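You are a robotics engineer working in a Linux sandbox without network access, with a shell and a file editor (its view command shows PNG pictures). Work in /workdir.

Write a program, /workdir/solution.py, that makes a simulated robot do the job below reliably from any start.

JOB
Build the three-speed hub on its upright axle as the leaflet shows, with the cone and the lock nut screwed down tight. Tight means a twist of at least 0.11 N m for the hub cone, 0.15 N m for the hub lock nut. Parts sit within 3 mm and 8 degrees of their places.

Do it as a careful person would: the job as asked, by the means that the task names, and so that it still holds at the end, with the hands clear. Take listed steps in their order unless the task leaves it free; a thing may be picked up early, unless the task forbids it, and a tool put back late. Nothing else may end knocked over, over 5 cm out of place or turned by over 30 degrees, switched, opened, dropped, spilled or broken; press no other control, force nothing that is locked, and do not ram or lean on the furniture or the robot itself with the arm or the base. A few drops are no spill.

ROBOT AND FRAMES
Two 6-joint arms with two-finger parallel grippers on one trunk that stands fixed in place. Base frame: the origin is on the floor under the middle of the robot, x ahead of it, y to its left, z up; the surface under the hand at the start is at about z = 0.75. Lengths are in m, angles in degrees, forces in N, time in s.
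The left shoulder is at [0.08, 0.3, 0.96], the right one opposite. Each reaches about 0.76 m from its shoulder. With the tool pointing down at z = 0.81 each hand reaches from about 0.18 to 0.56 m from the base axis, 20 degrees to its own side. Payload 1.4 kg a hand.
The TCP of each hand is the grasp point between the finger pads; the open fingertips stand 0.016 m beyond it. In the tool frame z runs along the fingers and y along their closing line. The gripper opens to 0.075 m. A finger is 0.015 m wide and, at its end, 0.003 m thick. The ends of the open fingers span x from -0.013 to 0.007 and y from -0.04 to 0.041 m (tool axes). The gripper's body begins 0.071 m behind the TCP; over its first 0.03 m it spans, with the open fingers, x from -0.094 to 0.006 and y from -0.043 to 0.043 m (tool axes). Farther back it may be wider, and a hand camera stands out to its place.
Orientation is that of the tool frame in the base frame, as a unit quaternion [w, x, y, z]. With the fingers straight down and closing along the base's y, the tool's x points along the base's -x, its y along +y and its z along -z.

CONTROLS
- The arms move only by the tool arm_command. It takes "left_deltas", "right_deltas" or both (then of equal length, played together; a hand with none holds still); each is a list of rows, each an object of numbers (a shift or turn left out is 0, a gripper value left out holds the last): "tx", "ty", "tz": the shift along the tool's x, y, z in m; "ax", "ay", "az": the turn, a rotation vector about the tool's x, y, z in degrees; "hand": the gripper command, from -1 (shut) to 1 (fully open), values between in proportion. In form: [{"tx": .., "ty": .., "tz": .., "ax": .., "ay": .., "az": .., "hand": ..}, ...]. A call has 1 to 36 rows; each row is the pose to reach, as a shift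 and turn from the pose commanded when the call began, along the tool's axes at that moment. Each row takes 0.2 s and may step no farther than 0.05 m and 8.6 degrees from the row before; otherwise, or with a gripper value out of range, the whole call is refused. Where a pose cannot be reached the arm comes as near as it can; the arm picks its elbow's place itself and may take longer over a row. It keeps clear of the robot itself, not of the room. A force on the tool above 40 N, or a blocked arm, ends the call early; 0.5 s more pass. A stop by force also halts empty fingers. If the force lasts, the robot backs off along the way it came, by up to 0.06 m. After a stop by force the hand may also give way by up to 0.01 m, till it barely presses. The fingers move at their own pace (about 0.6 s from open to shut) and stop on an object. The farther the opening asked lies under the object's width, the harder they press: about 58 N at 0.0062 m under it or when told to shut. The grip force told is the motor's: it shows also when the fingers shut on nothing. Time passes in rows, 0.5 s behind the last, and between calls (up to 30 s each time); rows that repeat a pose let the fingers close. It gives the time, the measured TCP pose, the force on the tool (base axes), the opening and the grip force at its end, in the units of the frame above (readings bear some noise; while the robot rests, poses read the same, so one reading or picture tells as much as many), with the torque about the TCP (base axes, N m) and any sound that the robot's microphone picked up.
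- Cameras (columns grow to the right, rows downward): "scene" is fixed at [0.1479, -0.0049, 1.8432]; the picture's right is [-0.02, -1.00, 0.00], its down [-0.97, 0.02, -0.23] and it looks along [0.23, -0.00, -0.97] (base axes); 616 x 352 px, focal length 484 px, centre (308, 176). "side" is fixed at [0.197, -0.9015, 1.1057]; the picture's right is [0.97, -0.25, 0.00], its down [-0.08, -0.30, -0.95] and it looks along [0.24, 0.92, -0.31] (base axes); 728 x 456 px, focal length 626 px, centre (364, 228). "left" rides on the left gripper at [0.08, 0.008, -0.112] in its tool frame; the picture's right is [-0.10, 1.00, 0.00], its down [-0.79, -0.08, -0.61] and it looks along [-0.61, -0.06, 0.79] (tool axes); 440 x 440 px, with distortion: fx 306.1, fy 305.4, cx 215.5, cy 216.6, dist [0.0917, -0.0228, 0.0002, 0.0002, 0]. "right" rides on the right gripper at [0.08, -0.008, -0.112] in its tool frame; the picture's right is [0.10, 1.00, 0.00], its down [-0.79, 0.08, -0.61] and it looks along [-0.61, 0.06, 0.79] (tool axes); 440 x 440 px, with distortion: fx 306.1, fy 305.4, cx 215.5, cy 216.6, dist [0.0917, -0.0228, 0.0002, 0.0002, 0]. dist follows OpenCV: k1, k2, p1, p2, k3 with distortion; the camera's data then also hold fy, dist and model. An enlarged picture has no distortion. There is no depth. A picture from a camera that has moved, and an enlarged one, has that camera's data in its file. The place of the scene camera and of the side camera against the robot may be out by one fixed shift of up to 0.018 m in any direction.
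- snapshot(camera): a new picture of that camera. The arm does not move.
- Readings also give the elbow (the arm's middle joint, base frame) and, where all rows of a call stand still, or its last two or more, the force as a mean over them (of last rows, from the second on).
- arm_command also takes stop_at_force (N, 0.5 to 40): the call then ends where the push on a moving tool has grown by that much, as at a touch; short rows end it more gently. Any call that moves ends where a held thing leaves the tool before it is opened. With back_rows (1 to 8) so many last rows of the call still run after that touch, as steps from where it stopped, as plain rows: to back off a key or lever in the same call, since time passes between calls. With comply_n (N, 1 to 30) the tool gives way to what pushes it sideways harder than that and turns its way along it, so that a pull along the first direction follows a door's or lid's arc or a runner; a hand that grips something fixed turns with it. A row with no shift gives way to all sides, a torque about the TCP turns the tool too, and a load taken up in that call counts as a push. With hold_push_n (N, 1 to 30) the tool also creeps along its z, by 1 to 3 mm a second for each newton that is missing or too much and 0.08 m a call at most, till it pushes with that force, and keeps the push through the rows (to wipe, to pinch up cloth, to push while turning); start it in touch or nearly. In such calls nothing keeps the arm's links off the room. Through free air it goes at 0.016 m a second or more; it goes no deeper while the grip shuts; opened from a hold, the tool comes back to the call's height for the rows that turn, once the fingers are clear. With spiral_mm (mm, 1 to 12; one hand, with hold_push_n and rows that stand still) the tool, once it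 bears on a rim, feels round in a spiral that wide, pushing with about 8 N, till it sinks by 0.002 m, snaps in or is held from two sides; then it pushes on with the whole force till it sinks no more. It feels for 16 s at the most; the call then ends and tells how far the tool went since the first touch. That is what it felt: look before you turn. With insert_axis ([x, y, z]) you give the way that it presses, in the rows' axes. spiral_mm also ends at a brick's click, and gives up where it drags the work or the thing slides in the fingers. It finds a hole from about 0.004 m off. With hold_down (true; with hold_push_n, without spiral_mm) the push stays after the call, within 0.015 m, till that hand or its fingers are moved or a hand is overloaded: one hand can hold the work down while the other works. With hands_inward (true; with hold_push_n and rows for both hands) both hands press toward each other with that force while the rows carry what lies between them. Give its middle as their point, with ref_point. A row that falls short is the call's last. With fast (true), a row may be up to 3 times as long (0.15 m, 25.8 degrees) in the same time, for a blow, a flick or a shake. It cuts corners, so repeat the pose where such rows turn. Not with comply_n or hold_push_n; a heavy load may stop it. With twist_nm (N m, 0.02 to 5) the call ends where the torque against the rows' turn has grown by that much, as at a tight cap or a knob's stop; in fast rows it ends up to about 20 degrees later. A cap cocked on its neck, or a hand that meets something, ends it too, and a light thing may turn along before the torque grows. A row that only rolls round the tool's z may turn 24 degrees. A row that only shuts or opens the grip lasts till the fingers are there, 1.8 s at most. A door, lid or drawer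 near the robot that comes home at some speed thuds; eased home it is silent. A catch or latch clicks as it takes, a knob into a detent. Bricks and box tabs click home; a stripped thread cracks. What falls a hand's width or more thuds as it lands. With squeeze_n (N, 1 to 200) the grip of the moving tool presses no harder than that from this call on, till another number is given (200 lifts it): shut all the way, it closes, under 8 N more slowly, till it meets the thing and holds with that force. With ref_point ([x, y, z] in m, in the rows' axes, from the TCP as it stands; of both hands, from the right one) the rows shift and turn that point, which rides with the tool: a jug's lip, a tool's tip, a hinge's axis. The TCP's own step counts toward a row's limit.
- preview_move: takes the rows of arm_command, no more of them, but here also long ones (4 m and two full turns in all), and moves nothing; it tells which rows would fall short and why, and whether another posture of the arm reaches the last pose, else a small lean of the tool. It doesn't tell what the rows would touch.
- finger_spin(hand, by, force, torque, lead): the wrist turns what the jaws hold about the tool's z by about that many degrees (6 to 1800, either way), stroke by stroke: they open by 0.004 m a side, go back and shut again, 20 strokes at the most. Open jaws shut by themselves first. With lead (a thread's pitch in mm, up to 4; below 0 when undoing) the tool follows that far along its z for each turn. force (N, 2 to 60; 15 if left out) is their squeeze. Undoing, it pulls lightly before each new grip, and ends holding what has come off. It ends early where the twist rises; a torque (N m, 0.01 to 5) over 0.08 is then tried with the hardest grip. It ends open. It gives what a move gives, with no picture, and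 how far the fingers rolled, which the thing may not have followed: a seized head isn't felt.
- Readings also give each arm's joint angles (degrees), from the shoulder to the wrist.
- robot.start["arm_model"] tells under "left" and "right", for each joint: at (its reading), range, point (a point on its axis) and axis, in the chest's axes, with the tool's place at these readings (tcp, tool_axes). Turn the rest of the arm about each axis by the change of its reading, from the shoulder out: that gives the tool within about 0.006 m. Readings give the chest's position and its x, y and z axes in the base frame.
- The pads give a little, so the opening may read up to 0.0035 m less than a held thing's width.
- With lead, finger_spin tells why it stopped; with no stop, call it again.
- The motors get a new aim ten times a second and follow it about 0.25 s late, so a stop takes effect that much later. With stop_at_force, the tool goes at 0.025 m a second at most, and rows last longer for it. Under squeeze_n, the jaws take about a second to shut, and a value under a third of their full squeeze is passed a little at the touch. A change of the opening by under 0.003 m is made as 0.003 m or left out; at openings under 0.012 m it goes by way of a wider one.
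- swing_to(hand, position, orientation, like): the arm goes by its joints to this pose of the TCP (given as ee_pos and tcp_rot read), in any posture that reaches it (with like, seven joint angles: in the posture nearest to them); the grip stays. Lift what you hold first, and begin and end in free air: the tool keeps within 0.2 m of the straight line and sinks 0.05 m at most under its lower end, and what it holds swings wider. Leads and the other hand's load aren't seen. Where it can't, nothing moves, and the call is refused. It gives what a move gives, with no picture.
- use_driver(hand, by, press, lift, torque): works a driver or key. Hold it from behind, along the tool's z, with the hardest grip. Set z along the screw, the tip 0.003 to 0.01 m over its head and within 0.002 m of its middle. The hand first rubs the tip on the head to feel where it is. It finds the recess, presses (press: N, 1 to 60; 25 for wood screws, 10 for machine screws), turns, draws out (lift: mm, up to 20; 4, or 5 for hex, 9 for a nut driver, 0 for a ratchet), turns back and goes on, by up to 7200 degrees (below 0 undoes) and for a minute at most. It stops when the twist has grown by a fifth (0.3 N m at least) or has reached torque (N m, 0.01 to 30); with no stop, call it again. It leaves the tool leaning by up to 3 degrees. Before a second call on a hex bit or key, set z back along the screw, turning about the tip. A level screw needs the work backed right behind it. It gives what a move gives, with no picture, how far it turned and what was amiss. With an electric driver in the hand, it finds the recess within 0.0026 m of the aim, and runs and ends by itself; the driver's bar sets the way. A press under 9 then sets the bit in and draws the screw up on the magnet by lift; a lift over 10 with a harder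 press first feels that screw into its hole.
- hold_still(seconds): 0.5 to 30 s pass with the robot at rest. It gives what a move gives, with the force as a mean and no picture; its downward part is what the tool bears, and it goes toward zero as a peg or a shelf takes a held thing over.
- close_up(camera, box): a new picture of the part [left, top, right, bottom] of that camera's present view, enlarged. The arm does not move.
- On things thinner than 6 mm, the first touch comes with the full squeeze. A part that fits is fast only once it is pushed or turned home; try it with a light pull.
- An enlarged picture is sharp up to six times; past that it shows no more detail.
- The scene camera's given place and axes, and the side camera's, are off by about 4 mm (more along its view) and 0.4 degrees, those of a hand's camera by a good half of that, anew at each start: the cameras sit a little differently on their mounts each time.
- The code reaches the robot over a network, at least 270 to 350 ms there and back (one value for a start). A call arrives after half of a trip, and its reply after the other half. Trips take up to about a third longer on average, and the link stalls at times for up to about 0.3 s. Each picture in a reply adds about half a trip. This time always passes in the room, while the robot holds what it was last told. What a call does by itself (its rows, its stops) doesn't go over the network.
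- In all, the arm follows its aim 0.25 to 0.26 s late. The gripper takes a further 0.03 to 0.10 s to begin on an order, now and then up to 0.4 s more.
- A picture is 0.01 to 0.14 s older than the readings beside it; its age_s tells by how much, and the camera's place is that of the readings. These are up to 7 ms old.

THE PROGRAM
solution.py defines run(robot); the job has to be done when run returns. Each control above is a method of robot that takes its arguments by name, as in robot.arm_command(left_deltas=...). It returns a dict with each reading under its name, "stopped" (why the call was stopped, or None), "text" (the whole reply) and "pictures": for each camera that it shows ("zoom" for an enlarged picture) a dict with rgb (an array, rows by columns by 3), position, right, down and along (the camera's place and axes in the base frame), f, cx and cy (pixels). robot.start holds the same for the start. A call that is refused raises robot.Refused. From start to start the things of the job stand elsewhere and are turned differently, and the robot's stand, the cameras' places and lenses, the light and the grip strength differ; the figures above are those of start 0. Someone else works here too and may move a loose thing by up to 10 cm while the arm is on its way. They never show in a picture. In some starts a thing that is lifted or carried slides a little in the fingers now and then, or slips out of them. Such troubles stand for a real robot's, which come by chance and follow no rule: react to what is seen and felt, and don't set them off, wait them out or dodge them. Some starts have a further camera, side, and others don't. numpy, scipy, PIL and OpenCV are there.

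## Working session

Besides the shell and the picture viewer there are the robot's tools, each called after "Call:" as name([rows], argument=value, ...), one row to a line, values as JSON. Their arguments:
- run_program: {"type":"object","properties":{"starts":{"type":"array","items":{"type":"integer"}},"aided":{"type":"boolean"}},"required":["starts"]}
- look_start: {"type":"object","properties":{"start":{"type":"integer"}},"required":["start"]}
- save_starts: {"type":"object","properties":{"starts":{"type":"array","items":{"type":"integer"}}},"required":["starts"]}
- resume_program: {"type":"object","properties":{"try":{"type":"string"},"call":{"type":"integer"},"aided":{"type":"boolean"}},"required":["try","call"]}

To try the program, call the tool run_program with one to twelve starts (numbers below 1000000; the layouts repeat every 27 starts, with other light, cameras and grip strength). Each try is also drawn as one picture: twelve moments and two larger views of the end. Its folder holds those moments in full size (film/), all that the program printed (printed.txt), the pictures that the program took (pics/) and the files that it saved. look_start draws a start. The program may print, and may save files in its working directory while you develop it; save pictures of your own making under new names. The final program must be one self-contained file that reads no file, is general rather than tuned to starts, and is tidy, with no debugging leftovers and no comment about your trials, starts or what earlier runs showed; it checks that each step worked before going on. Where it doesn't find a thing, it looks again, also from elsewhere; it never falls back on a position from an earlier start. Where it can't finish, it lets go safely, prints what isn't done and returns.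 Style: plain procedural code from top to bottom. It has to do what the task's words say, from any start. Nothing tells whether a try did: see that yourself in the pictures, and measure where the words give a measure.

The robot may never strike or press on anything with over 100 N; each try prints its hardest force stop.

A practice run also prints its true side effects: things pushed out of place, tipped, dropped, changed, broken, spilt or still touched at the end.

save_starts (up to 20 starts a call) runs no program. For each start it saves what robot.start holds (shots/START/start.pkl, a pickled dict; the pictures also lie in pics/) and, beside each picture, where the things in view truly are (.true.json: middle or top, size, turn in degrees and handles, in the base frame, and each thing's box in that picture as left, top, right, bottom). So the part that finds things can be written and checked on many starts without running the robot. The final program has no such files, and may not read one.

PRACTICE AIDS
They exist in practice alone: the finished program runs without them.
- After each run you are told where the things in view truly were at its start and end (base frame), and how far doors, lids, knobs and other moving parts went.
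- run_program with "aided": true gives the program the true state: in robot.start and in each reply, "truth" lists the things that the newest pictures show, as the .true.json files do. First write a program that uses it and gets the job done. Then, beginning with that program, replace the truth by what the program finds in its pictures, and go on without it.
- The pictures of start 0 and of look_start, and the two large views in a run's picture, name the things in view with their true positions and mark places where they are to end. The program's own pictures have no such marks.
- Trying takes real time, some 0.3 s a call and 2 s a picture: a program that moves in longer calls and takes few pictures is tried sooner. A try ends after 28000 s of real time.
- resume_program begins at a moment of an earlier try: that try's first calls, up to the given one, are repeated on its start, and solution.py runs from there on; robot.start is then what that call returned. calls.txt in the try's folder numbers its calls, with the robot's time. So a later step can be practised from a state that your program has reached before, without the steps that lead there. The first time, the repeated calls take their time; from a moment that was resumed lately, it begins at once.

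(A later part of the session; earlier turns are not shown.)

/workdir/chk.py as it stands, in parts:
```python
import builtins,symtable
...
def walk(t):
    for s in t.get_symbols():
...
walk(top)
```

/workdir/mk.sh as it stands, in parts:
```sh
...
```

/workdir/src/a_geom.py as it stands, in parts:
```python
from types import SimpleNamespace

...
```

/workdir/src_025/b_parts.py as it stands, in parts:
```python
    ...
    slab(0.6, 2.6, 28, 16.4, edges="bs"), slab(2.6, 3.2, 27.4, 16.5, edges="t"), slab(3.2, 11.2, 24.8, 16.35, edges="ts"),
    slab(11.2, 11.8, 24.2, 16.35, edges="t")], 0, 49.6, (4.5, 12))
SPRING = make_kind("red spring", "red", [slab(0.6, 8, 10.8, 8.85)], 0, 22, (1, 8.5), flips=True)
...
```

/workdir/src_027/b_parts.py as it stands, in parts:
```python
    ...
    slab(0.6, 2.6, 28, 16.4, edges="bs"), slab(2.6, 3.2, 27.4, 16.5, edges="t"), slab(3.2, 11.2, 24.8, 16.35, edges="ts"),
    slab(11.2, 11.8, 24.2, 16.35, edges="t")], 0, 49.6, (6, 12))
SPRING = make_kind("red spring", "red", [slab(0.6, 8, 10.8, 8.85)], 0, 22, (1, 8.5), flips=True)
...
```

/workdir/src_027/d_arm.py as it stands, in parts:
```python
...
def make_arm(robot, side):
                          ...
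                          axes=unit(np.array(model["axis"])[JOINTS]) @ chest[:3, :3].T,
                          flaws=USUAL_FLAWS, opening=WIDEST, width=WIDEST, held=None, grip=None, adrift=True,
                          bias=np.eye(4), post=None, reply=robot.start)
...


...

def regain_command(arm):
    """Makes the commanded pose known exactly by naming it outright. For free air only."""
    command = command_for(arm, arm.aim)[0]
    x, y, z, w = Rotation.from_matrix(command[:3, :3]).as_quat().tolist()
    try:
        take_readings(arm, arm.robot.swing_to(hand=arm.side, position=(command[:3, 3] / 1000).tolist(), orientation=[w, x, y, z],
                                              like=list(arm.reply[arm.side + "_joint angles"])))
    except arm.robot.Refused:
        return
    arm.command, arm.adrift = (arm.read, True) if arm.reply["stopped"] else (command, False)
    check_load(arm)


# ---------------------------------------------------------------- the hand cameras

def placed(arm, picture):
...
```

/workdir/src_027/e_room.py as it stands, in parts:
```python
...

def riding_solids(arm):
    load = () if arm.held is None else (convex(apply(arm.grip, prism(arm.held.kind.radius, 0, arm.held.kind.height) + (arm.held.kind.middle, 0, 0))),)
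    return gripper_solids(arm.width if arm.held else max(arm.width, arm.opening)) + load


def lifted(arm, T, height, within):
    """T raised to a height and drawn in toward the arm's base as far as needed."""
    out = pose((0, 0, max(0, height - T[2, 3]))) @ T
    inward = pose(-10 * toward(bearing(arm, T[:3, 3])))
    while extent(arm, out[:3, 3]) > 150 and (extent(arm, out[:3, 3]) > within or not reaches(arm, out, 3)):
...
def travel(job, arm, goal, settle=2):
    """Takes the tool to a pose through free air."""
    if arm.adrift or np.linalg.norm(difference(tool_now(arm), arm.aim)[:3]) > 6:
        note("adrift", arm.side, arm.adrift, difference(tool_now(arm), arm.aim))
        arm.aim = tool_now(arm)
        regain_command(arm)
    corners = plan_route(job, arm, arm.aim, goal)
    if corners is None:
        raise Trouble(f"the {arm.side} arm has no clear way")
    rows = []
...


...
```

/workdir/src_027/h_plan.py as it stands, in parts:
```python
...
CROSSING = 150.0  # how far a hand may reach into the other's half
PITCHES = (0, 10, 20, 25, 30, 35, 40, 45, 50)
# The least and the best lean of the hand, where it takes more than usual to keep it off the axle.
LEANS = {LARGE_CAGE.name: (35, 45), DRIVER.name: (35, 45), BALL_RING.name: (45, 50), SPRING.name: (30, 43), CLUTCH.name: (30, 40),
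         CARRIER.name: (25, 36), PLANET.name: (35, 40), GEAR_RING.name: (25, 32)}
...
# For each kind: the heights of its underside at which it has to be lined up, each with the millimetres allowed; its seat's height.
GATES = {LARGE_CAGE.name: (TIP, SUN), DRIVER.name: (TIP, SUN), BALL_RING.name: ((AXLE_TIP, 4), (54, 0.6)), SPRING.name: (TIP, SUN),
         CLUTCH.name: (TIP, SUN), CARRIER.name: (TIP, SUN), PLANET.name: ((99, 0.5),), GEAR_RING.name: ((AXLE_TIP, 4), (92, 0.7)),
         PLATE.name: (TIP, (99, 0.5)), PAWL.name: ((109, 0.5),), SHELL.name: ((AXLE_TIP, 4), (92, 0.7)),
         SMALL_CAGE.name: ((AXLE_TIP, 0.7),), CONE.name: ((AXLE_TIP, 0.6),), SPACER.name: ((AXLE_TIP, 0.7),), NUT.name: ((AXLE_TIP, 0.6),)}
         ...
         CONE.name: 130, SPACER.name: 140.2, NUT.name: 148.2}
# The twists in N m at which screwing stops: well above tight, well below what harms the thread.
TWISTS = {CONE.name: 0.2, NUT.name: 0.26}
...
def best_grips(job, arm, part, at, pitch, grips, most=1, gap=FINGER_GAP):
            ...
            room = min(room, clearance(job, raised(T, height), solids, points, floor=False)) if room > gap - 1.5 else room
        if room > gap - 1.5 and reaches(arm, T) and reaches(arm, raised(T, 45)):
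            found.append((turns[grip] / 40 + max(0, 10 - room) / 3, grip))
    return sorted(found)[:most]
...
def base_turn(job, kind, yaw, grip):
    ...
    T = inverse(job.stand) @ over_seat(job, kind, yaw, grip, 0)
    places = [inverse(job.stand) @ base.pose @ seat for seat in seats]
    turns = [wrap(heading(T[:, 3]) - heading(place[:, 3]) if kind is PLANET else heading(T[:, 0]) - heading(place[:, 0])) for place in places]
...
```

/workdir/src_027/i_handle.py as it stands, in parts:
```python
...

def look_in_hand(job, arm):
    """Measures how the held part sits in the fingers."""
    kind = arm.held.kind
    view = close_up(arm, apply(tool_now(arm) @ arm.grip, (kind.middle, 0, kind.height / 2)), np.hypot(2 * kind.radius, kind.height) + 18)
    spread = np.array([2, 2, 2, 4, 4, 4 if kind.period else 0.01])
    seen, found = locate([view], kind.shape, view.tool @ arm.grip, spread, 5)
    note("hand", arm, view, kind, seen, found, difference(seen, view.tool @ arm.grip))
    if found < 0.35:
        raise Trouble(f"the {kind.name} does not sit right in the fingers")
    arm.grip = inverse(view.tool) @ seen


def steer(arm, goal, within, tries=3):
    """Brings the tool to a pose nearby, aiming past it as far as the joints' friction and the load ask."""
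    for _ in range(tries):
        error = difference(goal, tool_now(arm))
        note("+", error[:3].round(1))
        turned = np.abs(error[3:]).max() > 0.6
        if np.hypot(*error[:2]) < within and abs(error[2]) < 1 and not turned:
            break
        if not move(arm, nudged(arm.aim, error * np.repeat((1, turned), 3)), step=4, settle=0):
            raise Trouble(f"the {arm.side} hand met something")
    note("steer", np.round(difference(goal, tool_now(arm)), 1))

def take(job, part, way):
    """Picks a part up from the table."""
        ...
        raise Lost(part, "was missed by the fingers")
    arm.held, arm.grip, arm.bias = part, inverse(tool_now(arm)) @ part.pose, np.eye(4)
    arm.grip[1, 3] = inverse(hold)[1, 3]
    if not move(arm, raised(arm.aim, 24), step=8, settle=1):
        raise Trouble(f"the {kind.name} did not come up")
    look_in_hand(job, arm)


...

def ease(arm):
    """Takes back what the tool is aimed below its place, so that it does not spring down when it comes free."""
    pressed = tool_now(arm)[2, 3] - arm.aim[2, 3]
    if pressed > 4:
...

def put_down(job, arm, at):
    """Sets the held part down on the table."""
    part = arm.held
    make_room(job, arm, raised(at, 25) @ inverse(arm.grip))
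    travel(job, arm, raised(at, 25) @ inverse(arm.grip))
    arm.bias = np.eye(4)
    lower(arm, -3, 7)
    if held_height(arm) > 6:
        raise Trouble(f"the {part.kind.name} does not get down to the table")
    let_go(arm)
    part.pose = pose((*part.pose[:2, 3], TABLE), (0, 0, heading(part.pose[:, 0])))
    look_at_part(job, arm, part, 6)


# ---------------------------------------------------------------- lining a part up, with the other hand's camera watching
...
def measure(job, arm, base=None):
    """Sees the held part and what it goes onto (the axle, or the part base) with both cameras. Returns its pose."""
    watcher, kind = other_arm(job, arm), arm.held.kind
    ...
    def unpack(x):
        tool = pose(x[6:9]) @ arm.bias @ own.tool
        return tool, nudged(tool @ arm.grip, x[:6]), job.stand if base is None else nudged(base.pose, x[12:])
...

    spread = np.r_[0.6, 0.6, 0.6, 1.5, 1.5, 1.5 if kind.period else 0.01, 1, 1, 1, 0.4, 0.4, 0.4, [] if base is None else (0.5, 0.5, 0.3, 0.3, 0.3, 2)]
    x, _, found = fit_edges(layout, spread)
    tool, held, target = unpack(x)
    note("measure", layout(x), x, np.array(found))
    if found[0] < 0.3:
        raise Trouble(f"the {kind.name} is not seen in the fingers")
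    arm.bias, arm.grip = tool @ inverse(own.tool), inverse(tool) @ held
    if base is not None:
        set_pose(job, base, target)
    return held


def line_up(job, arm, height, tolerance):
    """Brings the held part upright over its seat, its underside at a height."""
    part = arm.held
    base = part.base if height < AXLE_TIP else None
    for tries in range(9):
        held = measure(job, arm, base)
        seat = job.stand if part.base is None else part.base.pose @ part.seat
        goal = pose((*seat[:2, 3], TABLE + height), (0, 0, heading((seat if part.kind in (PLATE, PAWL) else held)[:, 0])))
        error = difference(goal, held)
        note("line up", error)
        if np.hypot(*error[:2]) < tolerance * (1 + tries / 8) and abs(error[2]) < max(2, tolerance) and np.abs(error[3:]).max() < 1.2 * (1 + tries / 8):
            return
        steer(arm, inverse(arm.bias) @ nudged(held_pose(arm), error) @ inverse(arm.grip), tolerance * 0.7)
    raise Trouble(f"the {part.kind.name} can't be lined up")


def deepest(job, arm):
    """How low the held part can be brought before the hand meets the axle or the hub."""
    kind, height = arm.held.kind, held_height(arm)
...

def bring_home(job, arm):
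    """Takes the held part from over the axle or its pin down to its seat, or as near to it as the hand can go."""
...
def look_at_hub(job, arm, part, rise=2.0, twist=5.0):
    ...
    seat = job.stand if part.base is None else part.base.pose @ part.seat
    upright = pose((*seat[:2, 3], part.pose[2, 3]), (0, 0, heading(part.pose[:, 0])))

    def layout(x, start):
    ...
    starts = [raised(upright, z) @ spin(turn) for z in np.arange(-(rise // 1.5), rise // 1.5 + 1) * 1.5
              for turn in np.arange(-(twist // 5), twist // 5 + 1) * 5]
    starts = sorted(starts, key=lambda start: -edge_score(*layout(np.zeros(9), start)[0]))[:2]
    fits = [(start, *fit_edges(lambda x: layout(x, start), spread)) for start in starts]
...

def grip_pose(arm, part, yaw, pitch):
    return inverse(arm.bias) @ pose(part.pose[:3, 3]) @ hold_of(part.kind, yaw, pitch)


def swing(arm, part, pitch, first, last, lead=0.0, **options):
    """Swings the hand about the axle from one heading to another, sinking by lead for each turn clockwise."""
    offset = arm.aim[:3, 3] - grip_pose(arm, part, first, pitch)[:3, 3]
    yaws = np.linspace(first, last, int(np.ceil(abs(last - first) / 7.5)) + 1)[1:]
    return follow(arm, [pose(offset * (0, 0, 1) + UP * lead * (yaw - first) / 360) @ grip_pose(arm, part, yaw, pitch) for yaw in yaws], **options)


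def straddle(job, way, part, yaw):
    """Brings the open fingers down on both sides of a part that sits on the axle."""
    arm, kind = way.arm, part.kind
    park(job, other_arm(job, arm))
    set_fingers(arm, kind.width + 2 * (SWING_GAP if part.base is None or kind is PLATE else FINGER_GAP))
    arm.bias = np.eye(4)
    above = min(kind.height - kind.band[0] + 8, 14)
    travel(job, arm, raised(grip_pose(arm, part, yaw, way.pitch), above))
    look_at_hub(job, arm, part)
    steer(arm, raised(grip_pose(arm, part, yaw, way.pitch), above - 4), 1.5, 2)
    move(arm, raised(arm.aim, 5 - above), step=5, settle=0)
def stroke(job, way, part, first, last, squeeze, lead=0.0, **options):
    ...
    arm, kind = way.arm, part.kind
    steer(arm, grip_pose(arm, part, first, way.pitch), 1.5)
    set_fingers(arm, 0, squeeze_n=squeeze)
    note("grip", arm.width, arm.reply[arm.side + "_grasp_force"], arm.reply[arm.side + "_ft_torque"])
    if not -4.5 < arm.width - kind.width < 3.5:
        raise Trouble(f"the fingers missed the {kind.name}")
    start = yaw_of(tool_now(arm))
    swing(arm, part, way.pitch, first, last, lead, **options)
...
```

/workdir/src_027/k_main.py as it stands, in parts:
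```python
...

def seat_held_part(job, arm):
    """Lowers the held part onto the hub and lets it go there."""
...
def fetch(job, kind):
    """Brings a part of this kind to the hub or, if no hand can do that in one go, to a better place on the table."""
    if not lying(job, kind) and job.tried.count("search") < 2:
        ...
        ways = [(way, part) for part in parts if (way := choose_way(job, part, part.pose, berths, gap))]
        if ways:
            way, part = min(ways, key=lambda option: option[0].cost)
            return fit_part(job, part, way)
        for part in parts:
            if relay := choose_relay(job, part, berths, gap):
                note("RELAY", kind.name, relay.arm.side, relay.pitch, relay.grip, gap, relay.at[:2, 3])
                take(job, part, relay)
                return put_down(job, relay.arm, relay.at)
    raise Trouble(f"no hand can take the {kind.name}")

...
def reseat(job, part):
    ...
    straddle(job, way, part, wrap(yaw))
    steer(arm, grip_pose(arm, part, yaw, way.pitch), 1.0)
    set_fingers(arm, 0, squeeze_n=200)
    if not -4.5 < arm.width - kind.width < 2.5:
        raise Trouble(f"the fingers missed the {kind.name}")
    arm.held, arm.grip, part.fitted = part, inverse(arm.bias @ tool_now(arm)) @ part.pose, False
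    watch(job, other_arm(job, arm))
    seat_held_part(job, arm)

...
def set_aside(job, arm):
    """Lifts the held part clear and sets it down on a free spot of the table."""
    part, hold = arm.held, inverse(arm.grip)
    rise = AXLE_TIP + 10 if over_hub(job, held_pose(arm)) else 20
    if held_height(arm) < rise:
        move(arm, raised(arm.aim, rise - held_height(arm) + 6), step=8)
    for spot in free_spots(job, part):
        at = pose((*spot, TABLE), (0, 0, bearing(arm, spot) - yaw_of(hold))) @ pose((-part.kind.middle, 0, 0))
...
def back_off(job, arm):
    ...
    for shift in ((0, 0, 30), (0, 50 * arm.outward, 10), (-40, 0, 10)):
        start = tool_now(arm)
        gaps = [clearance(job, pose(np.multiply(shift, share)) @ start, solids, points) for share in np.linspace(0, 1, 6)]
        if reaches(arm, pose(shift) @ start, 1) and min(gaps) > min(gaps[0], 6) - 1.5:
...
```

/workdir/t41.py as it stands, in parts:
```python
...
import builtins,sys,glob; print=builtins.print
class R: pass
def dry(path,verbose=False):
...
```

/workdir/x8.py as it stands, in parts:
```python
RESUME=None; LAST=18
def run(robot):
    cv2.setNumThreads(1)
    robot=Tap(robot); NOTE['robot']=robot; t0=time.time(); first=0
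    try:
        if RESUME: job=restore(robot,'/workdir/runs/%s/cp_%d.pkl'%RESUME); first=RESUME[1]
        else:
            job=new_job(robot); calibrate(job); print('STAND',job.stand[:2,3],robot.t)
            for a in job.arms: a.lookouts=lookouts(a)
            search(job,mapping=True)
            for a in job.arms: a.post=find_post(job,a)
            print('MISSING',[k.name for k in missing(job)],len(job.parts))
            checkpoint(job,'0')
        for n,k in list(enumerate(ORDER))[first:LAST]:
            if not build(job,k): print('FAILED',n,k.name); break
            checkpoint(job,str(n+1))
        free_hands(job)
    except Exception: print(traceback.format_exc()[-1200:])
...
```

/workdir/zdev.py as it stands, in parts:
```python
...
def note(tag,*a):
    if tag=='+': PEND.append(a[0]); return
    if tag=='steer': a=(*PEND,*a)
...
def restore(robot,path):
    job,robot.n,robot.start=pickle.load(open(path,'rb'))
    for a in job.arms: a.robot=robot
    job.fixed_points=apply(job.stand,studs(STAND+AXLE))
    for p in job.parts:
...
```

```bash
cd /workdir && grep CHECKPOINT runs/027_start31/log.txt runs/027_start6/log.txt | head -8; cat > x11.py <<'E'
RESUME=('027_start31',1)
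def run(robot):
    cv2.setNumThreads(1)
    robot=Tap(robot); NOTE['robot']=robot
    job=restore(robot,'/workdir/runs/%s/cp_%d.pkl'%RESUME); job.tried=[]
    part=lying(job,DRIVER)[0]; way=choose_way(job,part,part.pose,{}); arm=way.arm
    take(job,part,way)
    travel(job, arm, over_seat(job, DRIVER, way.yaw, way.grip, AXLE_TIP+22) @ inverse(arm.grip))
    watch(job,other_arm(job,arm)); look_in_hand(job,arm); line_up(job,arm,AXLE_TIP+4,1.5)
    rng=np.random.default_rng(0)
    def come(aim,side=7,up=10,n=4):
        s=toward(yaw_of(aim)+90)
        follow(arm,[pose(s*side+UP*up)@aim]*2+[pose(s*side*max(0,1-2*k/n)+UP*up*(1-k/n))@aim for k in range(1,n+1)])
    goal=apply(job.stand,(0,0,AXLE_TIP+4))
    come(arm.aim); come(pose(goal-measure(job,arm)[:3,3])@arm.aim)
    aim=arm.aim; A=[];B=[]
    for k in range(10):
        come(aim); B.append((tool_now(arm)@arm.grip)[:3,3]); A.append(measure(job,arm)[:3,3])
    A=np.array(A);B=np.array(B); _print('same aim: seen sd',A.std(0),'read sd',B.std(0),'diff sd',(A-B).std(0))
    A=[];B=[]
    for k in range(10):
        d=rng.normal(0,1,3); come(pose(d)@aim); B.append((tool_now(arm)@arm.grip)[:3,3]-d); A.append(measure(job,arm)[:3,3]-d)
    A=np.array(A);B=np.array(B); _print('shifted aim: seen sd',A.std(0),'read sd',B.std(0),'diff sd',(A-B).std(0))
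    A=[];B=[]
    for k in range(4):
        robot.hold_still(seconds=.5); A.append(measure(job,arm)[:3,3])
    _print('rest',np.std(A,0))
    A=[];B=[]
    for k in range(10):
        d=rng.normal(0,1,3); move(arm,pose(d)@aim,4,0); B.append((tool_now(arm)@arm.grip)[:3,3]-d); A.append(measure(job,arm)[:3,3]-d)
    A=np.array(A);B=np.array(B); _print('plain: seen sd',A.std(0),'read sd',B.std(0),'diff sd',(A-B).std(0))
    A=[];B=[]
    for k in range(10):
        d=rng.normal(0,1,3); come(pose(d)@aim,n=8); B.append((tool_now(arm)@arm.grip)[:3,3]-d); A.append(measure(job,arm)[:3,3]-d)
    A=np.array(A);B=np.array(B); _print('slow: seen sd',A.std(0),'read sd',B.std(0),'diff sd',(A-B).std(0))
E
./mk.sh zdev.py x11.py
```

```text
runs/027_start31/log.txt:CHECKPOINT 0 call 127 t 189.2
runs/027_start31/log.txt:CHECKPOINT 1 call 193 t 278.0
runs/027_start31/log.txt:CHECKPOINT 2 call 237 t 338.4
runs/027_start6/log.txt:CHECKPOINT 0 call 108 t 149.3
runs/027_start6/log.txt:CHECKPOINT 1 call 163 t 226.4
runs/027_start6/log.txt:CHECKPOINT 2 call 221 t 299.8
runs/027_start6/log.txt:CHECKPOINT 3 call 266 t 354.5
runs/027_start6/log.txt:CHECKPOINT 4 call 333 t 441.8
```

Call:
resume_program(try="027_start31", call=193)

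```text
start 31: the program ran to its end; ended at 455 s after 157 calls; force stops 0; side effects: gearhub driver is still touched; picture: runs/029_start31/film.png
truly, at the start (base frame, m): large hub ball cage middle [0.521, -0.019, 0.753], turned -146.0 degrees; sprocket driver middle [0.281, 0.369, 0.762], turned 65.0 degrees; brass ball ring middle [0.4, 0.411, 0.756], turned -141.0 degrees; red clutch spring middle [0.483, 0.205, 0.754], turned -54.0 degrees; sliding clutch middle [0.53, 0.081, 0.754], turned 172.0 degrees; planet carrier middle [0.514, 0.31, 0.764], turned 1.0 degrees; toothed gear ring middle [0.45, -0.027, 0.771], turned -49.0 degrees; pawl plate middle [0.562, 0.217, 0.759], turned 24.0 degrees; hub shell middle [0.371, -0.248, 0.792], turned -91.0 degrees; small hub ball cage middle [0.384, 0.039, 0.753], turned 85.0 degrees; green axle spacer middle [0.305, 0.021, 0.754], turned -109.0 degrees; planet gear middle [0.294, 0.25, 0.756], turned -77.0 degrees; planet gear middle [0.391, -0.098, 0.756], turned -163.0 degrees; planet gear middle [0.269, 0.303, 0.756], turned 144.0 degrees; blue pawl middle [0.365, 0.172, 0.755], turned -48.0 degrees; blue pawl middle [0.341, 0.206, 0.755], turned -46.0 degrees
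truly, at the end (base frame, m): large hub ball cage middle [0.445, 0.095, 0.782], turned 162.0 degrees; sprocket driver middle [0.445, 0.093, 0.929], turned -14.0 degrees; brass ball ring middle [0.4, 0.411, 0.756], turned -141.0 degrees; red clutch spring middle [0.483, 0.205, 0.754], turned -54.0 degrees; sliding clutch middle [0.53, 0.081, 0.754], turned 172.0 degrees; planet carrier middle [0.514, 0.31, 0.764], turned 1.0 degrees; toothed gear ring middle [0.45, -0.027, 0.771], turned -49.0 degrees; pawl plate middle [0.562, 0.217, 0.759], turned 24.0 degrees; hub shell middle [0.371, -0.248, 0.792], turned -91.0 degrees; small hub ball cage middle [0.384, 0.039, 0.753], turned 85.0 degrees; green axle spacer middle [0.305, 0.021, 0.754], turned -109.0 degrees; planet gear middle [0.294, 0.25, 0.756], turned -77.0 degrees; planet gear middle [0.391, -0.098, 0.756], turned -163.0 degrees; planet gear middle [0.269, 0.303, 0.756], turned 144.0 degrees; blue pawl middle [0.365, 0.172, 0.755], turned -48.0 degrees; blue pawl middle [0.341, 0.206, 0.755], turned -46.0 degrees
same aim: seen sd [0.35 0.41 0.68] read sd [0.37 0.54 0.53] diff sd [0.23 0.24 0.39]
shifted aim: seen sd [0.28 0.44 0.59] read sd [0.3  0.45 0.5 ] diff sd [0.16 0.18 0.21]
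rest [0.08 0.01 0.16]
plain: seen sd [0.88 0.95 1.62] read sd [0.85 0.51 1.57] diff sd [0.39 0.63 0.28]
slow: seen sd [0.4  0.31 0.56] read sd [0.35 0.39 0.44] diff sd [0.16 0.19 0.31]
```

```bash
cd /workdir && cat > ed.py <<'E'
def sub(path, old, new):
    p='/workdir/src/'+path; s=open(p).read()
    assert s.count(old)==1, (path, s.count(old), old[:60])
    open(p,'w').write(s.replace(old,new))
def func(path, name, new):
    import re
    p='/workdir/src/'+path; s=open(p).read()
    m=re.search(r'^def %s\(.*?(?=^\S|\Z)'%name, s, re.S|re.M); assert m, name
    m=re.search(r'^def %s\(.*?\n(?:(?:[ \t].*)?\n)*'%name, s, re.M)
    tail='\n\n' if s[m.end():].strip() else ''
    open(p,'w').write(s[:m.start()]+(new.strip('\n')+'\n'+tail if new.strip() else '')+s[m.end():])
E
python3 - <<'E'
from ed import *
# ---- arm
func('d_arm.py','follow','''
def row_to(arm, command):
    step = inverse(arm.command) @ command
    return dict(zip(("tx", "ty", "tz", "ax", "ay", "az"), np.r_[step[:3, 3] / 1000, turn_of(step)].tolist()))


def follow(arm, poses, opening=None, **options):
    """Runs the tool through true poses, a row each. Tells whether it got to the end unstopped."""
    joints, fingers = None, {} if opening is None else {"hand": float(np.clip(2 * opening / WIDEST - 1, -1, 1))}
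    for first in range(0, len(poses), 36):
        rows = []
        for T in poses[first:first + 36]:
            command, joints, _ = command_for(arm, T, joints)
            rows.append({**row_to(arm, command), **fingers})
        try:
            reply = arm.robot.arm_command(**{arm.side + "_deltas": rows}, **options)
        except arm.robot.Refused as refusal:
            raise Trouble(f"the {arm.side} arm refused a move: {refusal}") from refusal
        take_readings(arm, reply)
        arm.opening = arm.opening if opening is None else opening
        if reply["stopped"] or "out of reach" in reply["text"]:
            arm.command, arm.aim, arm.adrift = arm.read, tool_now(arm), True
            check_load(arm)
            return False
        arm.command, arm.aim = command, T
    return True


def meets_body(arm, T):
    """Asks the robot whether its own body would keep the arm from coming down to a pose, with a little to spare."""
    poses = between(arm, arm.aim, raised(T, 130), 120, 30) + [pose((-4, 0, -3)) @ T]
    try:
        text = arm.robot.preview_move(**{arm.side + "_deltas": [row_to(arm, command_for(arm, S)[0]) for S in poses]})["text"]
    except arm.robot.Refused:
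        return False
    note("preview", arm.side, T[:3, 3], yaw_of(T), pitch_of(T), len(poses), text[:150])
    return f"row {len(poses)}: the arm would meet the robot's body" in text
''')
func('d_arm.py','regain_command','''
def regain_command(arm):
    """Makes the commanded pose known exactly by naming it outright. For free air only."""
    for aim in (arm.aim, raised(tool_now(arm), 6)):
        command = command_for(arm, aim)[0]
        x, y, z, w = Rotation.from_matrix(command[:3, :3]).as_quat().tolist()
        try:
            take_readings(arm, arm.robot.swing_to(hand=arm.side, position=(command[:3, 3] / 1000).tolist(), orientation=[w, x, y, z],
                                                  like=list(arm.reply[arm.side + "_joint angles"])))
        except arm.robot.Refused:
            continue
        arm.adrift = bool(arm.reply["stopped"])
        arm.command, arm.aim = (arm.read, tool_now(arm)) if arm.adrift else (command, aim)
        return check_load(arm)
''')
sub('d_arm.py','held=None, grip=None, adrift=True,','held=None, grip=None, hold=None, adrift=True,')
# ---- room
func('e_room.py','riding_solids','''
def riding_solids(arm):
    """The gripper and its load, as they hang from the pose that the tool is aimed at."""
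    if arm.held is None:
        return gripper_solids(max(arm.width, arm.opening))
    kind, hang = arm.held.kind, inverse(arm.aim) @ tool_now(arm)
    load = apply(arm.grip, prism(kind.radius, 0, kind.height) + (kind.middle, 0, 0))
    return tuple(convex(apply(hang, corners)) for corners in [load] + [solid.corners for solid in gripper_solids(arm.width)])
''')
sub('e_room.py','''        note("adrift", arm.side, arm.adrift, difference(tool_now(arm), arm.aim))
        arm.aim = tool_now(arm)
        regain_command(arm)
''','''        note("adrift", arm.side, arm.adrift, difference(tool_now(arm), arm.aim))
        regain_command(arm)
    if arm.held:
        sags = np.arange(arm.aim[2, 3] - tool_now(arm)[2, 3], 0, -3)
        goal = next((raised(goal, sag) for sag in sags if reaches(arm, raised(goal, sag), 1.5)), goal)
''')
sub('e_room.py','"""Takes the tool to a pose through free air."""','"""Takes the tool to a pose through free air, aiming higher by as much as its load pulls it down."""')
# ---- parts, plan
sub('b_parts.py','0, 49.6, (6, 12))','0, 49.6, (4.5, 12))')
sub('h_plan.py','BALL_RING.name: (45, 50)','BALL_RING.name: (50, 50)')
sub('h_plan.py','SHELL.name: ((AXLE_TIP, 4), (92, 0.7)),','SHELL.name: ((AXLE_TIP, 4), (109, 1.5), (92, 0.7)),')
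sub('h_plan.py','((AXLE_TIP, 4), (54, 0.6))','((AXLE_TIP, 4), (54.4, 0.45))')
sub('h_plan.py','# The twists in N m','''# Parts that fit closely round another part.
GUIDES = {BALL_RING.name: DRIVER, SHELL.name: GEAR_RING}
# The twists in N m''')
sub('h_plan.py','''        if room > gap - 1.5 and reaches(arm, T) and reaches(arm, raised(T, 45)):
            found.append''','''        near_trunk = min(distance_to(TRUNK[0], apply(T, solid.corners)).min() for solid in solids) < 25
        if room > gap - 1.5 and reaches(arm, T) and reaches(arm, raised(T, 45)) and not (near_trunk and meets_body(arm, T)):
            found.append''')
# ---- handling
func('i_handle.py','look_in_hand','''
def look_in_hand(job, arm):
    """Measures how the held part sits in the fingers, also where it has tipped between them. Returns how far it has moved."""
    kind, tool = arm.held.kind, tool_now(arm)
    middle = apply(tool @ arm.grip, (kind.middle, 0, kind.height / 2))
    view = close_up(arm, middle, np.hypot(2 * kind.radius, kind.height) + 18)
    spread, screens = (2, 2, 2, 4, 4, 4 if kind.period else 0.01), screens_near(job, middle)
    seen, found = locate([view], kind.shape, view.tool @ arm.grip, spread, 5, screens)
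    if found < 0.45:
        pivot = inverse(arm.hold) @ pose((kind.middle, 0, np.mean(kind.band)))
        for tilt in (-8, 8, -16, 16, -24, 24):
            grip = pose(pivot[:3, 3], (0, tilt, 0)) @ pose(-pivot[:3, 3]) @ arm.grip
            tipped, better = locate([view], kind.shape, view.tool @ grip, spread, 8, screens)
            if better > max(found + 0.05, 0.45):
                seen, found = tipped, better
    change = difference(seen, view.tool @ arm.grip)
    note("hand", arm, view, kind, seen, found, change)
    if found < 0.27 or lean_of(arm.hold @ inverse(view.tool) @ seen) > 11:
        raise Trouble(f"the {kind.name} does not sit right in the fingers")
    arm.grip = inverse(view.tool) @ seen
    return change
''')
sub('i_handle.py','''def take(job, part, way):''','''def settle(arm, goal, within):
    """Brings the tool exactly to a pose nearby. It comes from above and from the left, so that friction and play repeat."""
    for _ in range(4):
        error = difference(goal, tool_now(arm))
        shares = (1 if np.abs(error[:3]).max() > 1.5 else 0.6, np.abs(error[3:]).max() > 0.6)
        aim = nudged(arm.aim, error * np.repeat(shares, 3))
        way = [pose(left * toward(yaw_of(aim) + 90) + up * UP) @ aim for left, up in ((4.5, 10), (4.5, 10), (2, 8), (0, 6), (0, 4), (0, 2))]
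        way = [T for T in way if reaches(arm, T, 0.5)] + [aim]
        if not follow(arm, between(arm, arm.aim, way[0], 12)[:-1] + way):
            raise Trouble(f"the {arm.side} hand met something")
        error = difference(goal, tool_now(arm))
        note("+", error[:3].round(1))
        if np.hypot(*error[:2]) < within and abs(error[2]) < max(1.3, within) and np.abs(error[3:]).max() < 0.9:
            break
    note("steer", error.round(1))


def take(job, part, way):''')
sub('i_handle.py','''    arm.held, arm.grip, arm.bias = part, inverse(tool_now(arm)) @ part.pose, np.eye(4)
    arm.grip[1, 3] = inverse(hold)[1, 3]
    if not move(arm, raised(arm.aim, 24), step=8, settle=1):
        raise Trouble(f"the {kind.name} did not come up")
    look_in_hand(job, arm)
''','''    arm.held, arm.hold, arm.grip, arm.bias = part, hold, inverse(tool_now(arm)) @ part.pose, np.eye(4)
    arm.grip[1, 3] = inverse(hold)[1, 3]
    for rise in (24, 14, 14):
        if held_height(arm) < 11 and not move(arm, raised(arm.aim, rise), step=8, settle=1):
            raise Trouble(f"the {kind.name} did not come up")
    look_in_hand(job, arm)
''')
func('i_handle.py','lower','''
def lower(arm, height, step, guided=0.0, press=12.0):
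    """Lowers the held part to a height, kept on its line for the first guided millimetres. Tells whether it got there.

    Where the part catches, the tool is aimed past it by press millimetres at the most.
    """
    line = held_pose(arm)
    slack = press - max(0, tool_now(arm)[2, 3] - arm.aim[2, 3])
    while (left := held_height(arm) - height) > 0.7 and slack > 0:
        off = (line - held_pose(arm))[:3, 3]
        down = np.clip(left, 2, step)
        if not move(arm, nudged(arm.aim, np.r_[0.7 * off[:2] * (off[2] < guided), -down, 0, 0, 0]), step=6, settle=0):
            return False
        slack = min(press, slack - down + left - (held_height(arm) - height))
        note("+", np.r_[-(line - held_pose(arm))[:2, 3], held_height(arm), arm.reply[arm.side + "_force"][2]].round(1))
    note("lower", height)
    return left <= 0.7
''')
func('i_handle.py','put_down','''
def put_down(job, arm, at):
    """Sets the held part down on the table. One that has tipped in the fingers is let go when its rim touches."""
    part = arm.held
    arm.grip, arm.bias = inverse(arm.hold), np.eye(4)
    make_room(job, arm, raised(at, 25) @ arm.hold)
    travel(job, arm, raised(at, 25) @ arm.hold)
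    lower(arm, -3, 7)
    if held_height(arm) > 6 + 0.4 * part.kind.radius:
        raise Trouble(f"the {part.kind.name} does not get down to the table")
    let_go(arm)
    part.pose = pose((*part.pose[:2, 3], TABLE), (0, 0, heading(part.pose[:, 0])))
    look_at_part(job, arm, part, 8)
''')
sub('i_handle.py','''    """Sees the held part and what it goes onto (the axle, or the part base) with both cameras. Returns its pose."""''',
'''    """Sees the held part and what it goes onto (the axle, or the part base) with both cameras. Tells how clear it was."""''')
sub('i_handle.py','tool = pose(x[6:9]) @ arm.bias @ own.tool','tool = pose(x[6:9]) @ own.tool')
sub('i_handle.py','''1.5 if kind.period else 0.01, 1, 1, 1, 0.4, 0.4, 0.4, [] if base is None else (0.5, 0.5, 0.3, 0.3, 0.3, 2)]
    x, _, found = fit_edges(layout, spread)
''','''1.5 if kind.period else 0.01, 1.5, 1.5, 1.5, 0.4, 0.4, 0.4,
                   [] if base is None else (0.5, 0.5, 0.3, 0.3, 0.3, 2)]
    x, _, found = fit_edges(layout, spread, np.r_[np.zeros(6), arm.bias[:3, 3], np.zeros(len(spread) - 9)])
''')
sub('i_handle.py','''    if found[0] < 0.3:
        raise Trouble(f"the {kind.name} is not seen in the fingers")
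    arm.bias, arm.grip = tool @ inverse(own.tool), inverse(tool) @ held
    if base is not None:
        set_pose(job, base, target)
    return held
''','''    arm.bias, arm.grip = pose(x[6:9]), inverse(tool) @ held
    if base is not None:
        set_pose(job, base, target)
    return found[0]
''')
func('i_handle.py','line_up','''
def line_up(job, arm, height, tolerance):
    """Brings the held part upright over its seat, its underside at a height. Each try is allowed a little more."""
    part, kind = arm.held, arm.held.kind
    base = fitted(job, GUIDES[kind.name])[0] if kind.name in GUIDES else part.base
    base = base if height < AXLE_TIP else None
    for slack in (1, 1, 1.3, 1.6, 2, 2.5, 3):
        if measure(job, arm, base) < 0.3:
            look_in_hand(job, arm)
        held, seat = held_pose(arm), job.stand if base is None else raised(base.pose, 0) @ pose(base.kind.height * UP)
        seat = seat if part.base is None else part.base.pose @ part.seat
        error = difference(pose((*seat[:2, 3], TABLE + height), (0, 0, heading((seat if kind in (PLATE, PAWL) else held)[:, 0]))), held)
        note("line up", error)
        if np.hypot(*error[:2]) < tolerance * slack and abs(error[2]) < max(2, tolerance) and np.abs(error[3:]).max() < 1.2 * slack:
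            return
        settle(arm, inverse(arm.bias) @ nudged(held, error) @ inverse(arm.grip), 0.8 * tolerance * slack)
    raise Trouble(f"the {kind.name} can't be lined up")
'''.replace('raised(base.pose, 0)','base.pose'))
func('i_handle.py','bring_home','''
def pass_gate(job, arm, gate, tolerance):
    """Gets the held part past a rim at the height gate.

    The ball ring tips in the fingers when pressed on a rim, so it is tried lightly and lined up anew before it is wiggled.
    """
    kind = arm.held.kind
    for attempt in range(5):
        line_up(job, arm, gate + 3.2, tolerance)
        height = max(gate - 5, deepest(job, arm))
        lightly = kind is BALL_RING and attempt < 3
        if lower(arm, height, 2.5, 4, 6 + attempt) if lightly else work_down(arm, height, 3, 4):
            if kind is not BALL_RING or np.abs(look_in_hand(job, arm)[3:5]).max() < 4:
                return
        move(arm, raised(arm.aim, max(0, tool_now(arm)[2, 3] - arm.aim[2, 3]) + gate + 10 - held_height(arm)), step=6, settle=0)
        look_in_hand(job, arm)
    raise Trouble(f"the {kind.name} does not go on")


def bring_home(job, arm, gates):
    """Takes the held part through its gates down to its seat, or as near to it as the hand can go."""
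    kind = arm.held.kind
    for gate, tolerance in gates:
        if held_height(arm) > gate + 20:
            work_down(arm, gate + 7, 35, near=3)
        pass_gate(job, arm, gate, tolerance)
    if kind in (CONE, NUT):
        lower(arm, SEATS[kind.name], 7)
    else:
        work_down(arm, deepest(job, arm), 10, near=2)
''')
sub('i_handle.py','''    upright = pose((*seat[:2, 3], part.pose[2, 3]), (0, 0, heading(part.pose[:, 0])))
''','''    lowest = TABLE + SEATS[kind.name]
    upright = pose((*seat[:2, 3], max(part.pose[2, 3], lowest)), (0, 0, heading(part.pose[:, 0])))
''')
sub('i_handle.py','''              for turn in np.arange(-(twist // 5), twist // 5 + 1) * 5]
''','''              for turn in np.arange(-(twist // 5), twist // 5 + 1) * 5 if upright[2, 3] + z > lowest - 1.6]
''')
func('i_handle.py','grip_pose','''
def grip_pose(arm, part, yaw, pitch):
    """The tool's pose for a part on the axle: a little high, to stay off what is under it."""
    return inverse(arm.bias) @ pose(part.pose[:3, 3] + UP) @ hold_of(part.kind, yaw, pitch)


def grip_on_axle(arm, part, yaw, pitch, squeeze):
    """Shuts the fingers on a part that sits on the axle; higher up, if they catch something wider below it."""
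    kind, opening = part.kind, arm.opening
    for higher in (0, 1.5, 3):
        steer(arm, raised(grip_pose(arm, part, yaw, pitch), higher), 1.5)
        set_fingers(arm, 0, squeeze_n=squeeze)
        note("grip", arm.width, arm.reply[arm.side + "_grasp_force"], arm.reply[arm.side + "_ft_torque"])
        if -4.5 < arm.width - kind.width < (1.2 if kind is NUT else 3):
            return
        wide = arm.width > kind.width
        set_fingers(arm, opening)
        if not wide:
            break
    raise Trouble(f"the fingers missed the {kind.name}")
''')
sub('i_handle.py','''    steer(arm, grip_pose(arm, part, first, way.pitch), 1.5)
    set_fingers(arm, 0, squeeze_n=squeeze)
    note("grip", arm.width, arm.reply[arm.side + "_grasp_force"], arm.reply[arm.side + "_ft_torque"])
    if not -4.5 < arm.width - kind.width < 3.5:
        raise Trouble(f"the fingers missed the {kind.name}")
''','''    grip_on_axle(arm, part, first, way.pitch, squeeze)
''')
# ---- main
func('k_main.py','seat_held_part','''
def seat_held_part(job, arm, gates):
    """Lowers the held part onto the hub and lets it go there."""
    part = arm.held
    bring_home(job, arm, gates)
    let_go(arm)
    part.fitted = True
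    if part.kind.name not in TWISTS:
        part.pose = raised(part.pose, -above_seat(part))
''')
sub('k_main.py','''    look_in_hand(job, arm)
    seat_held_part(job, arm)''','''    look_in_hand(job, arm)
    seat_held_part(job, arm, GATES[kind.name])''')
sub('k_main.py','''    steer(arm, grip_pose(arm, part, yaw, way.pitch), 1.0)
    set_fingers(arm, 0, squeeze_n=200)
    if not -4.5 < arm.width - kind.width < 2.5:
        raise Trouble(f"the fingers missed the {kind.name}")
    arm.held, arm.grip, part.fitted = part, inverse(arm.bias @ tool_now(arm)) @ part.pose, False
    watch(job, other_arm(job, arm))
    seat_held_part(job, arm)''','''    grip_on_axle(arm, part, yaw, way.pitch, 200)
    arm.held, arm.grip, part.fitted = part, inverse(arm.bias @ tool_now(arm)) @ part.pose, False
    arm.hold = inverse(arm.grip)
    watch(job, other_arm(job, arm))
    seat_held_part(job, arm, [gate for gate in GATES[kind.name] if gate[0] < held_height(arm) + 3])''')
sub('k_main.py','''        if ways:
            way, part = min(ways, key=lambda option: option[0].cost)
            return fit_part(job, part, way)
        for part in parts:
            if relay := choose_relay(job, part, berths, gap):
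                note("RELAY", kind.name, relay.arm.side, relay.pitch, relay.grip, gap, relay.at[:2, 3])
                take(job, part, relay)
                return put_down(job, relay.arm, relay.at)
''','''        way, nearest = min(ways, key=lambda option: option[0].cost, default=(None, None))
        if way is None or way.cost > AWKWARD + 2 * job.tried.count("relay") + 2 * (kind.name in PINNED):
            for part in parts:
                if relay := choose_relay(job, part, berths, gap):
                    note("RELAY", kind.name, relay.arm.side, relay.pitch, relay.grip, gap, relay.at[:2, 3], way and way.cost)
                    job.tried.append("relay")
                    take(job, part, relay)
                    return put_down(job, relay.arm, relay.at)
        if way is not None:
            return fit_part(job, nearest, way)
''')
sub('k_main.py','"""Brings a part of this kind to the hub or, if no hand can do that in one go, to a better place on the table."""','"""Brings a part of this kind to the hub or, if no hand can do that well in one go, to a better place on the table."""')
sub('h_plan.py','PITCHES = (','AWKWARD = 5.5  # the cost above which a part is rather moved to a better place first\nPITCHES = (')
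sub('k_main.py','part, hold = arm.held, inverse(arm.grip)','part, hold = arm.held, arm.hold')
sub('k_main.py','''        move(arm, raised(arm.aim, rise - held_height(arm) + 6), step=8)
''','''        ease(arm)
        move(arm, raised(arm.aim, rise - held_height(arm) + 8), step=8)
''')
sub('k_main.py','        start = tool_now(arm)\n','        start = arm.aim\n')
E
cat >> src/k_main.py <<'E'


def survey(job):
    """Learns the arms' errors, and finds the stand, the table's edges, the leaflet and the parts."""
    calibrate(job)
    for arm in job.arms:
        arm.lookouts = lookouts(arm)
    search(job, mapping=True)
    for arm in job.arms:
        arm.post = find_post(job, arm)
    note("MISSING", [kind.name for kind in missing(job)], len(job.parts), "STAND", job.stand[:2, 3])


def clear_hands(job):
    """Leaves both hands empty and parked. A part that can't be carried off is set down where it is."""
    for _ in range(3):
        try:
            return free_hands(job)
        except Trouble as trouble:
            print(f"Trouble: {trouble}.")
        for arm in job.arms:
            if arm.held:
                with suppress(Trouble):
                    lower(arm, -3, 10)
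                    let_go(arm)


def run(robot):
    cv2.setNumThreads(1)
    job = SimpleNamespace(arms=[make_arm(robot, side) for side in ("right", "left")], parts=[], stand=None, sightings=[], tried=[],
                          fixed_points=np.zeros((0, 3)), table=np.zeros((2, 2)), leaflet=(),
                          walls=TRUNK + (convex(box((-400, 2000), (400, 2000), (0, 2000))),))
    steps = list(ORDER)
    try:
        survey(job)
        note("checkpoint", job, 0)
        while steps and build(job, steps[0]):
            steps.pop(0)
            note("checkpoint", job, len(ORDER) - len(steps))
    except (Trouble, robot.Refused) as trouble:
        print(f"Trouble: {trouble}.")
    clear_hands(job)
    print("Not done: " + ", ".join(kind.name for kind in steps) + "." if steps else "The hub is built and screwed tight.")
E
python3 - <<'E'
from ed import *
sub('a_geom.py','from types import','from contextlib import suppress\nfrom types import')
s=open('zdev.py').read()
s=s.replace("    if tag=='+':","    if tag=='checkpoint': return checkpoint(a[0],str(a[1]))\n    if tag=='+':")
s=s.replace("    for a in job.arms: a.robot=robot\n","    for a in job.arms: a.robot=robot; a.hold=getattr(a,'hold',None)\n")
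open('zdev.py','w').write(s)
open('x8.py','w').write('''RESUME=None; LAST=18
final_run=run
def run(robot):
    cv2.setNumThreads(1)
    robot=Tap(robot); NOTE['robot']=robot; t0=time.time()
    try:
        if RESUME:
            job=restore(robot,'/workdir/runs/%s/cp_%d.pkl'%RESUME)
            for n,k in list(enumerate(ORDER))[RESUME[1]:LAST]:
                if not build(job,k): print('FAILED',n,k.name); break
                checkpoint(job,str(n+1))
            clear_hands(job)
        else:
            del ORDER[LAST:]; final_run(robot)
    except Exception: print(traceback.format_exc()[-1200:])
    print('calls',robot.n,'wall',round(time.time()-t0),'in calls',round(robot.wall),'cpu',round(time.process_time()))
''')
E
./mk.sh zdev.py x8.py; grep -n "def settle\|settle=" src/*.py | head -3; python3 -c "
from lay import *
for t in layout(25): print(t['name'],t['centre'],t['size'],t['yaw'])"
```

```text
src/d_arm.py:179:def move(arm, goal, step=20.0, settle=2, **options):
src/e_room.py:88:def travel(job, arm, goal, settle=2):
src/e_room.py:113:        travel(job, arm, parking_pose(arm), settle=1)
large hub ball cage [0.359, -0.037, 0.753] [0.026, 0.026, 0.007] -5.0
sprocket driver [0.663, 0.341, 0.762] [0.06, 0.058, 0.025] 62.0
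brass ball ring [0.464, 0.321, 0.756] [0.056, 0.056, 0.012] 3.0
red clutch spring [0.36, 0.224, 0.754] [0.023, 0.022, 0.009] 28.0
sliding clutch [0.491, -0.063, 0.754] [0.034, 0.034, 0.008] -88.0
planet carrier [0.493, 0.097, 0.764] [0.041, 0.04, 0.027] 178.0
toothed gear ring [0.511, -0.173, 0.771] [0.049, 0.049, 0.042] 29.0
pawl plate [0.619, -0.008, 0.759] [0.041, 0.041, 0.017] 54.0
hub shell [0.504, -0.336, 0.792] [0.072, 0.072, 0.084] -54.0
small hub ball cage [0.576, -0.198, 0.753] [0.022, 0.022, 0.007] 159.0
green axle spacer [0.487, 0.022, 0.754] [0.02, 0.02, 0.008] 75.0
planet gear [0.694, 0.121, 0.756] [0.013, 0.012, 0.012] -159.0
planet gear [0.361, 0.052, 0.756] [0.013, 0.012, 0.012] -135.0
planet gear [0.388, 0.018, 0.756] [0.013, 0.012, 0.012] -67.0
blue pawl [0.391, -0.201, 0.755] [0.008, 0.019, 0.009] 90.0
blue pawl [0.397, -0.228, 0.755] [0.008, 0.019, 0.009] 106.0
```

```bash
cd /workdir && sed -i 's/^def settle(/def home_in(/; s/^        settle(arm, inverse/        home_in(arm, inverse/' src/i_handle.py && ./mk.sh zdev.py x8.py && sed -i 's/^class R: pass/class R:\n    Refused=KeyError\n    def preview_move(s,**k): return dict(text="")/' t41.py && timeout 550 python3 t41.py runs/027_start{1,2,31,32,36}/cp_0.pkl; grep -c preview log.txt
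```

```text
027_start1 | 13 | R:sliding clutch:r10 GAP2.5 | R:blue pawl:r20 | R:blue pawl:r45 GAP1.5 | r25:150 | r25:150
027_start2 | 11 | R:blue pawl:r10 | r25:150 | r25:150
027_start31 | 12 | R:blue pawl:l20 | R:blue pawl:l20 | l25:150 | l25:150
027_start32 | 13 | R:blue pawl:l25 | l25:150 | l25:150
027_start36 | 13 | GAP2.5 red spring | r25:150 | r25:150
125
```

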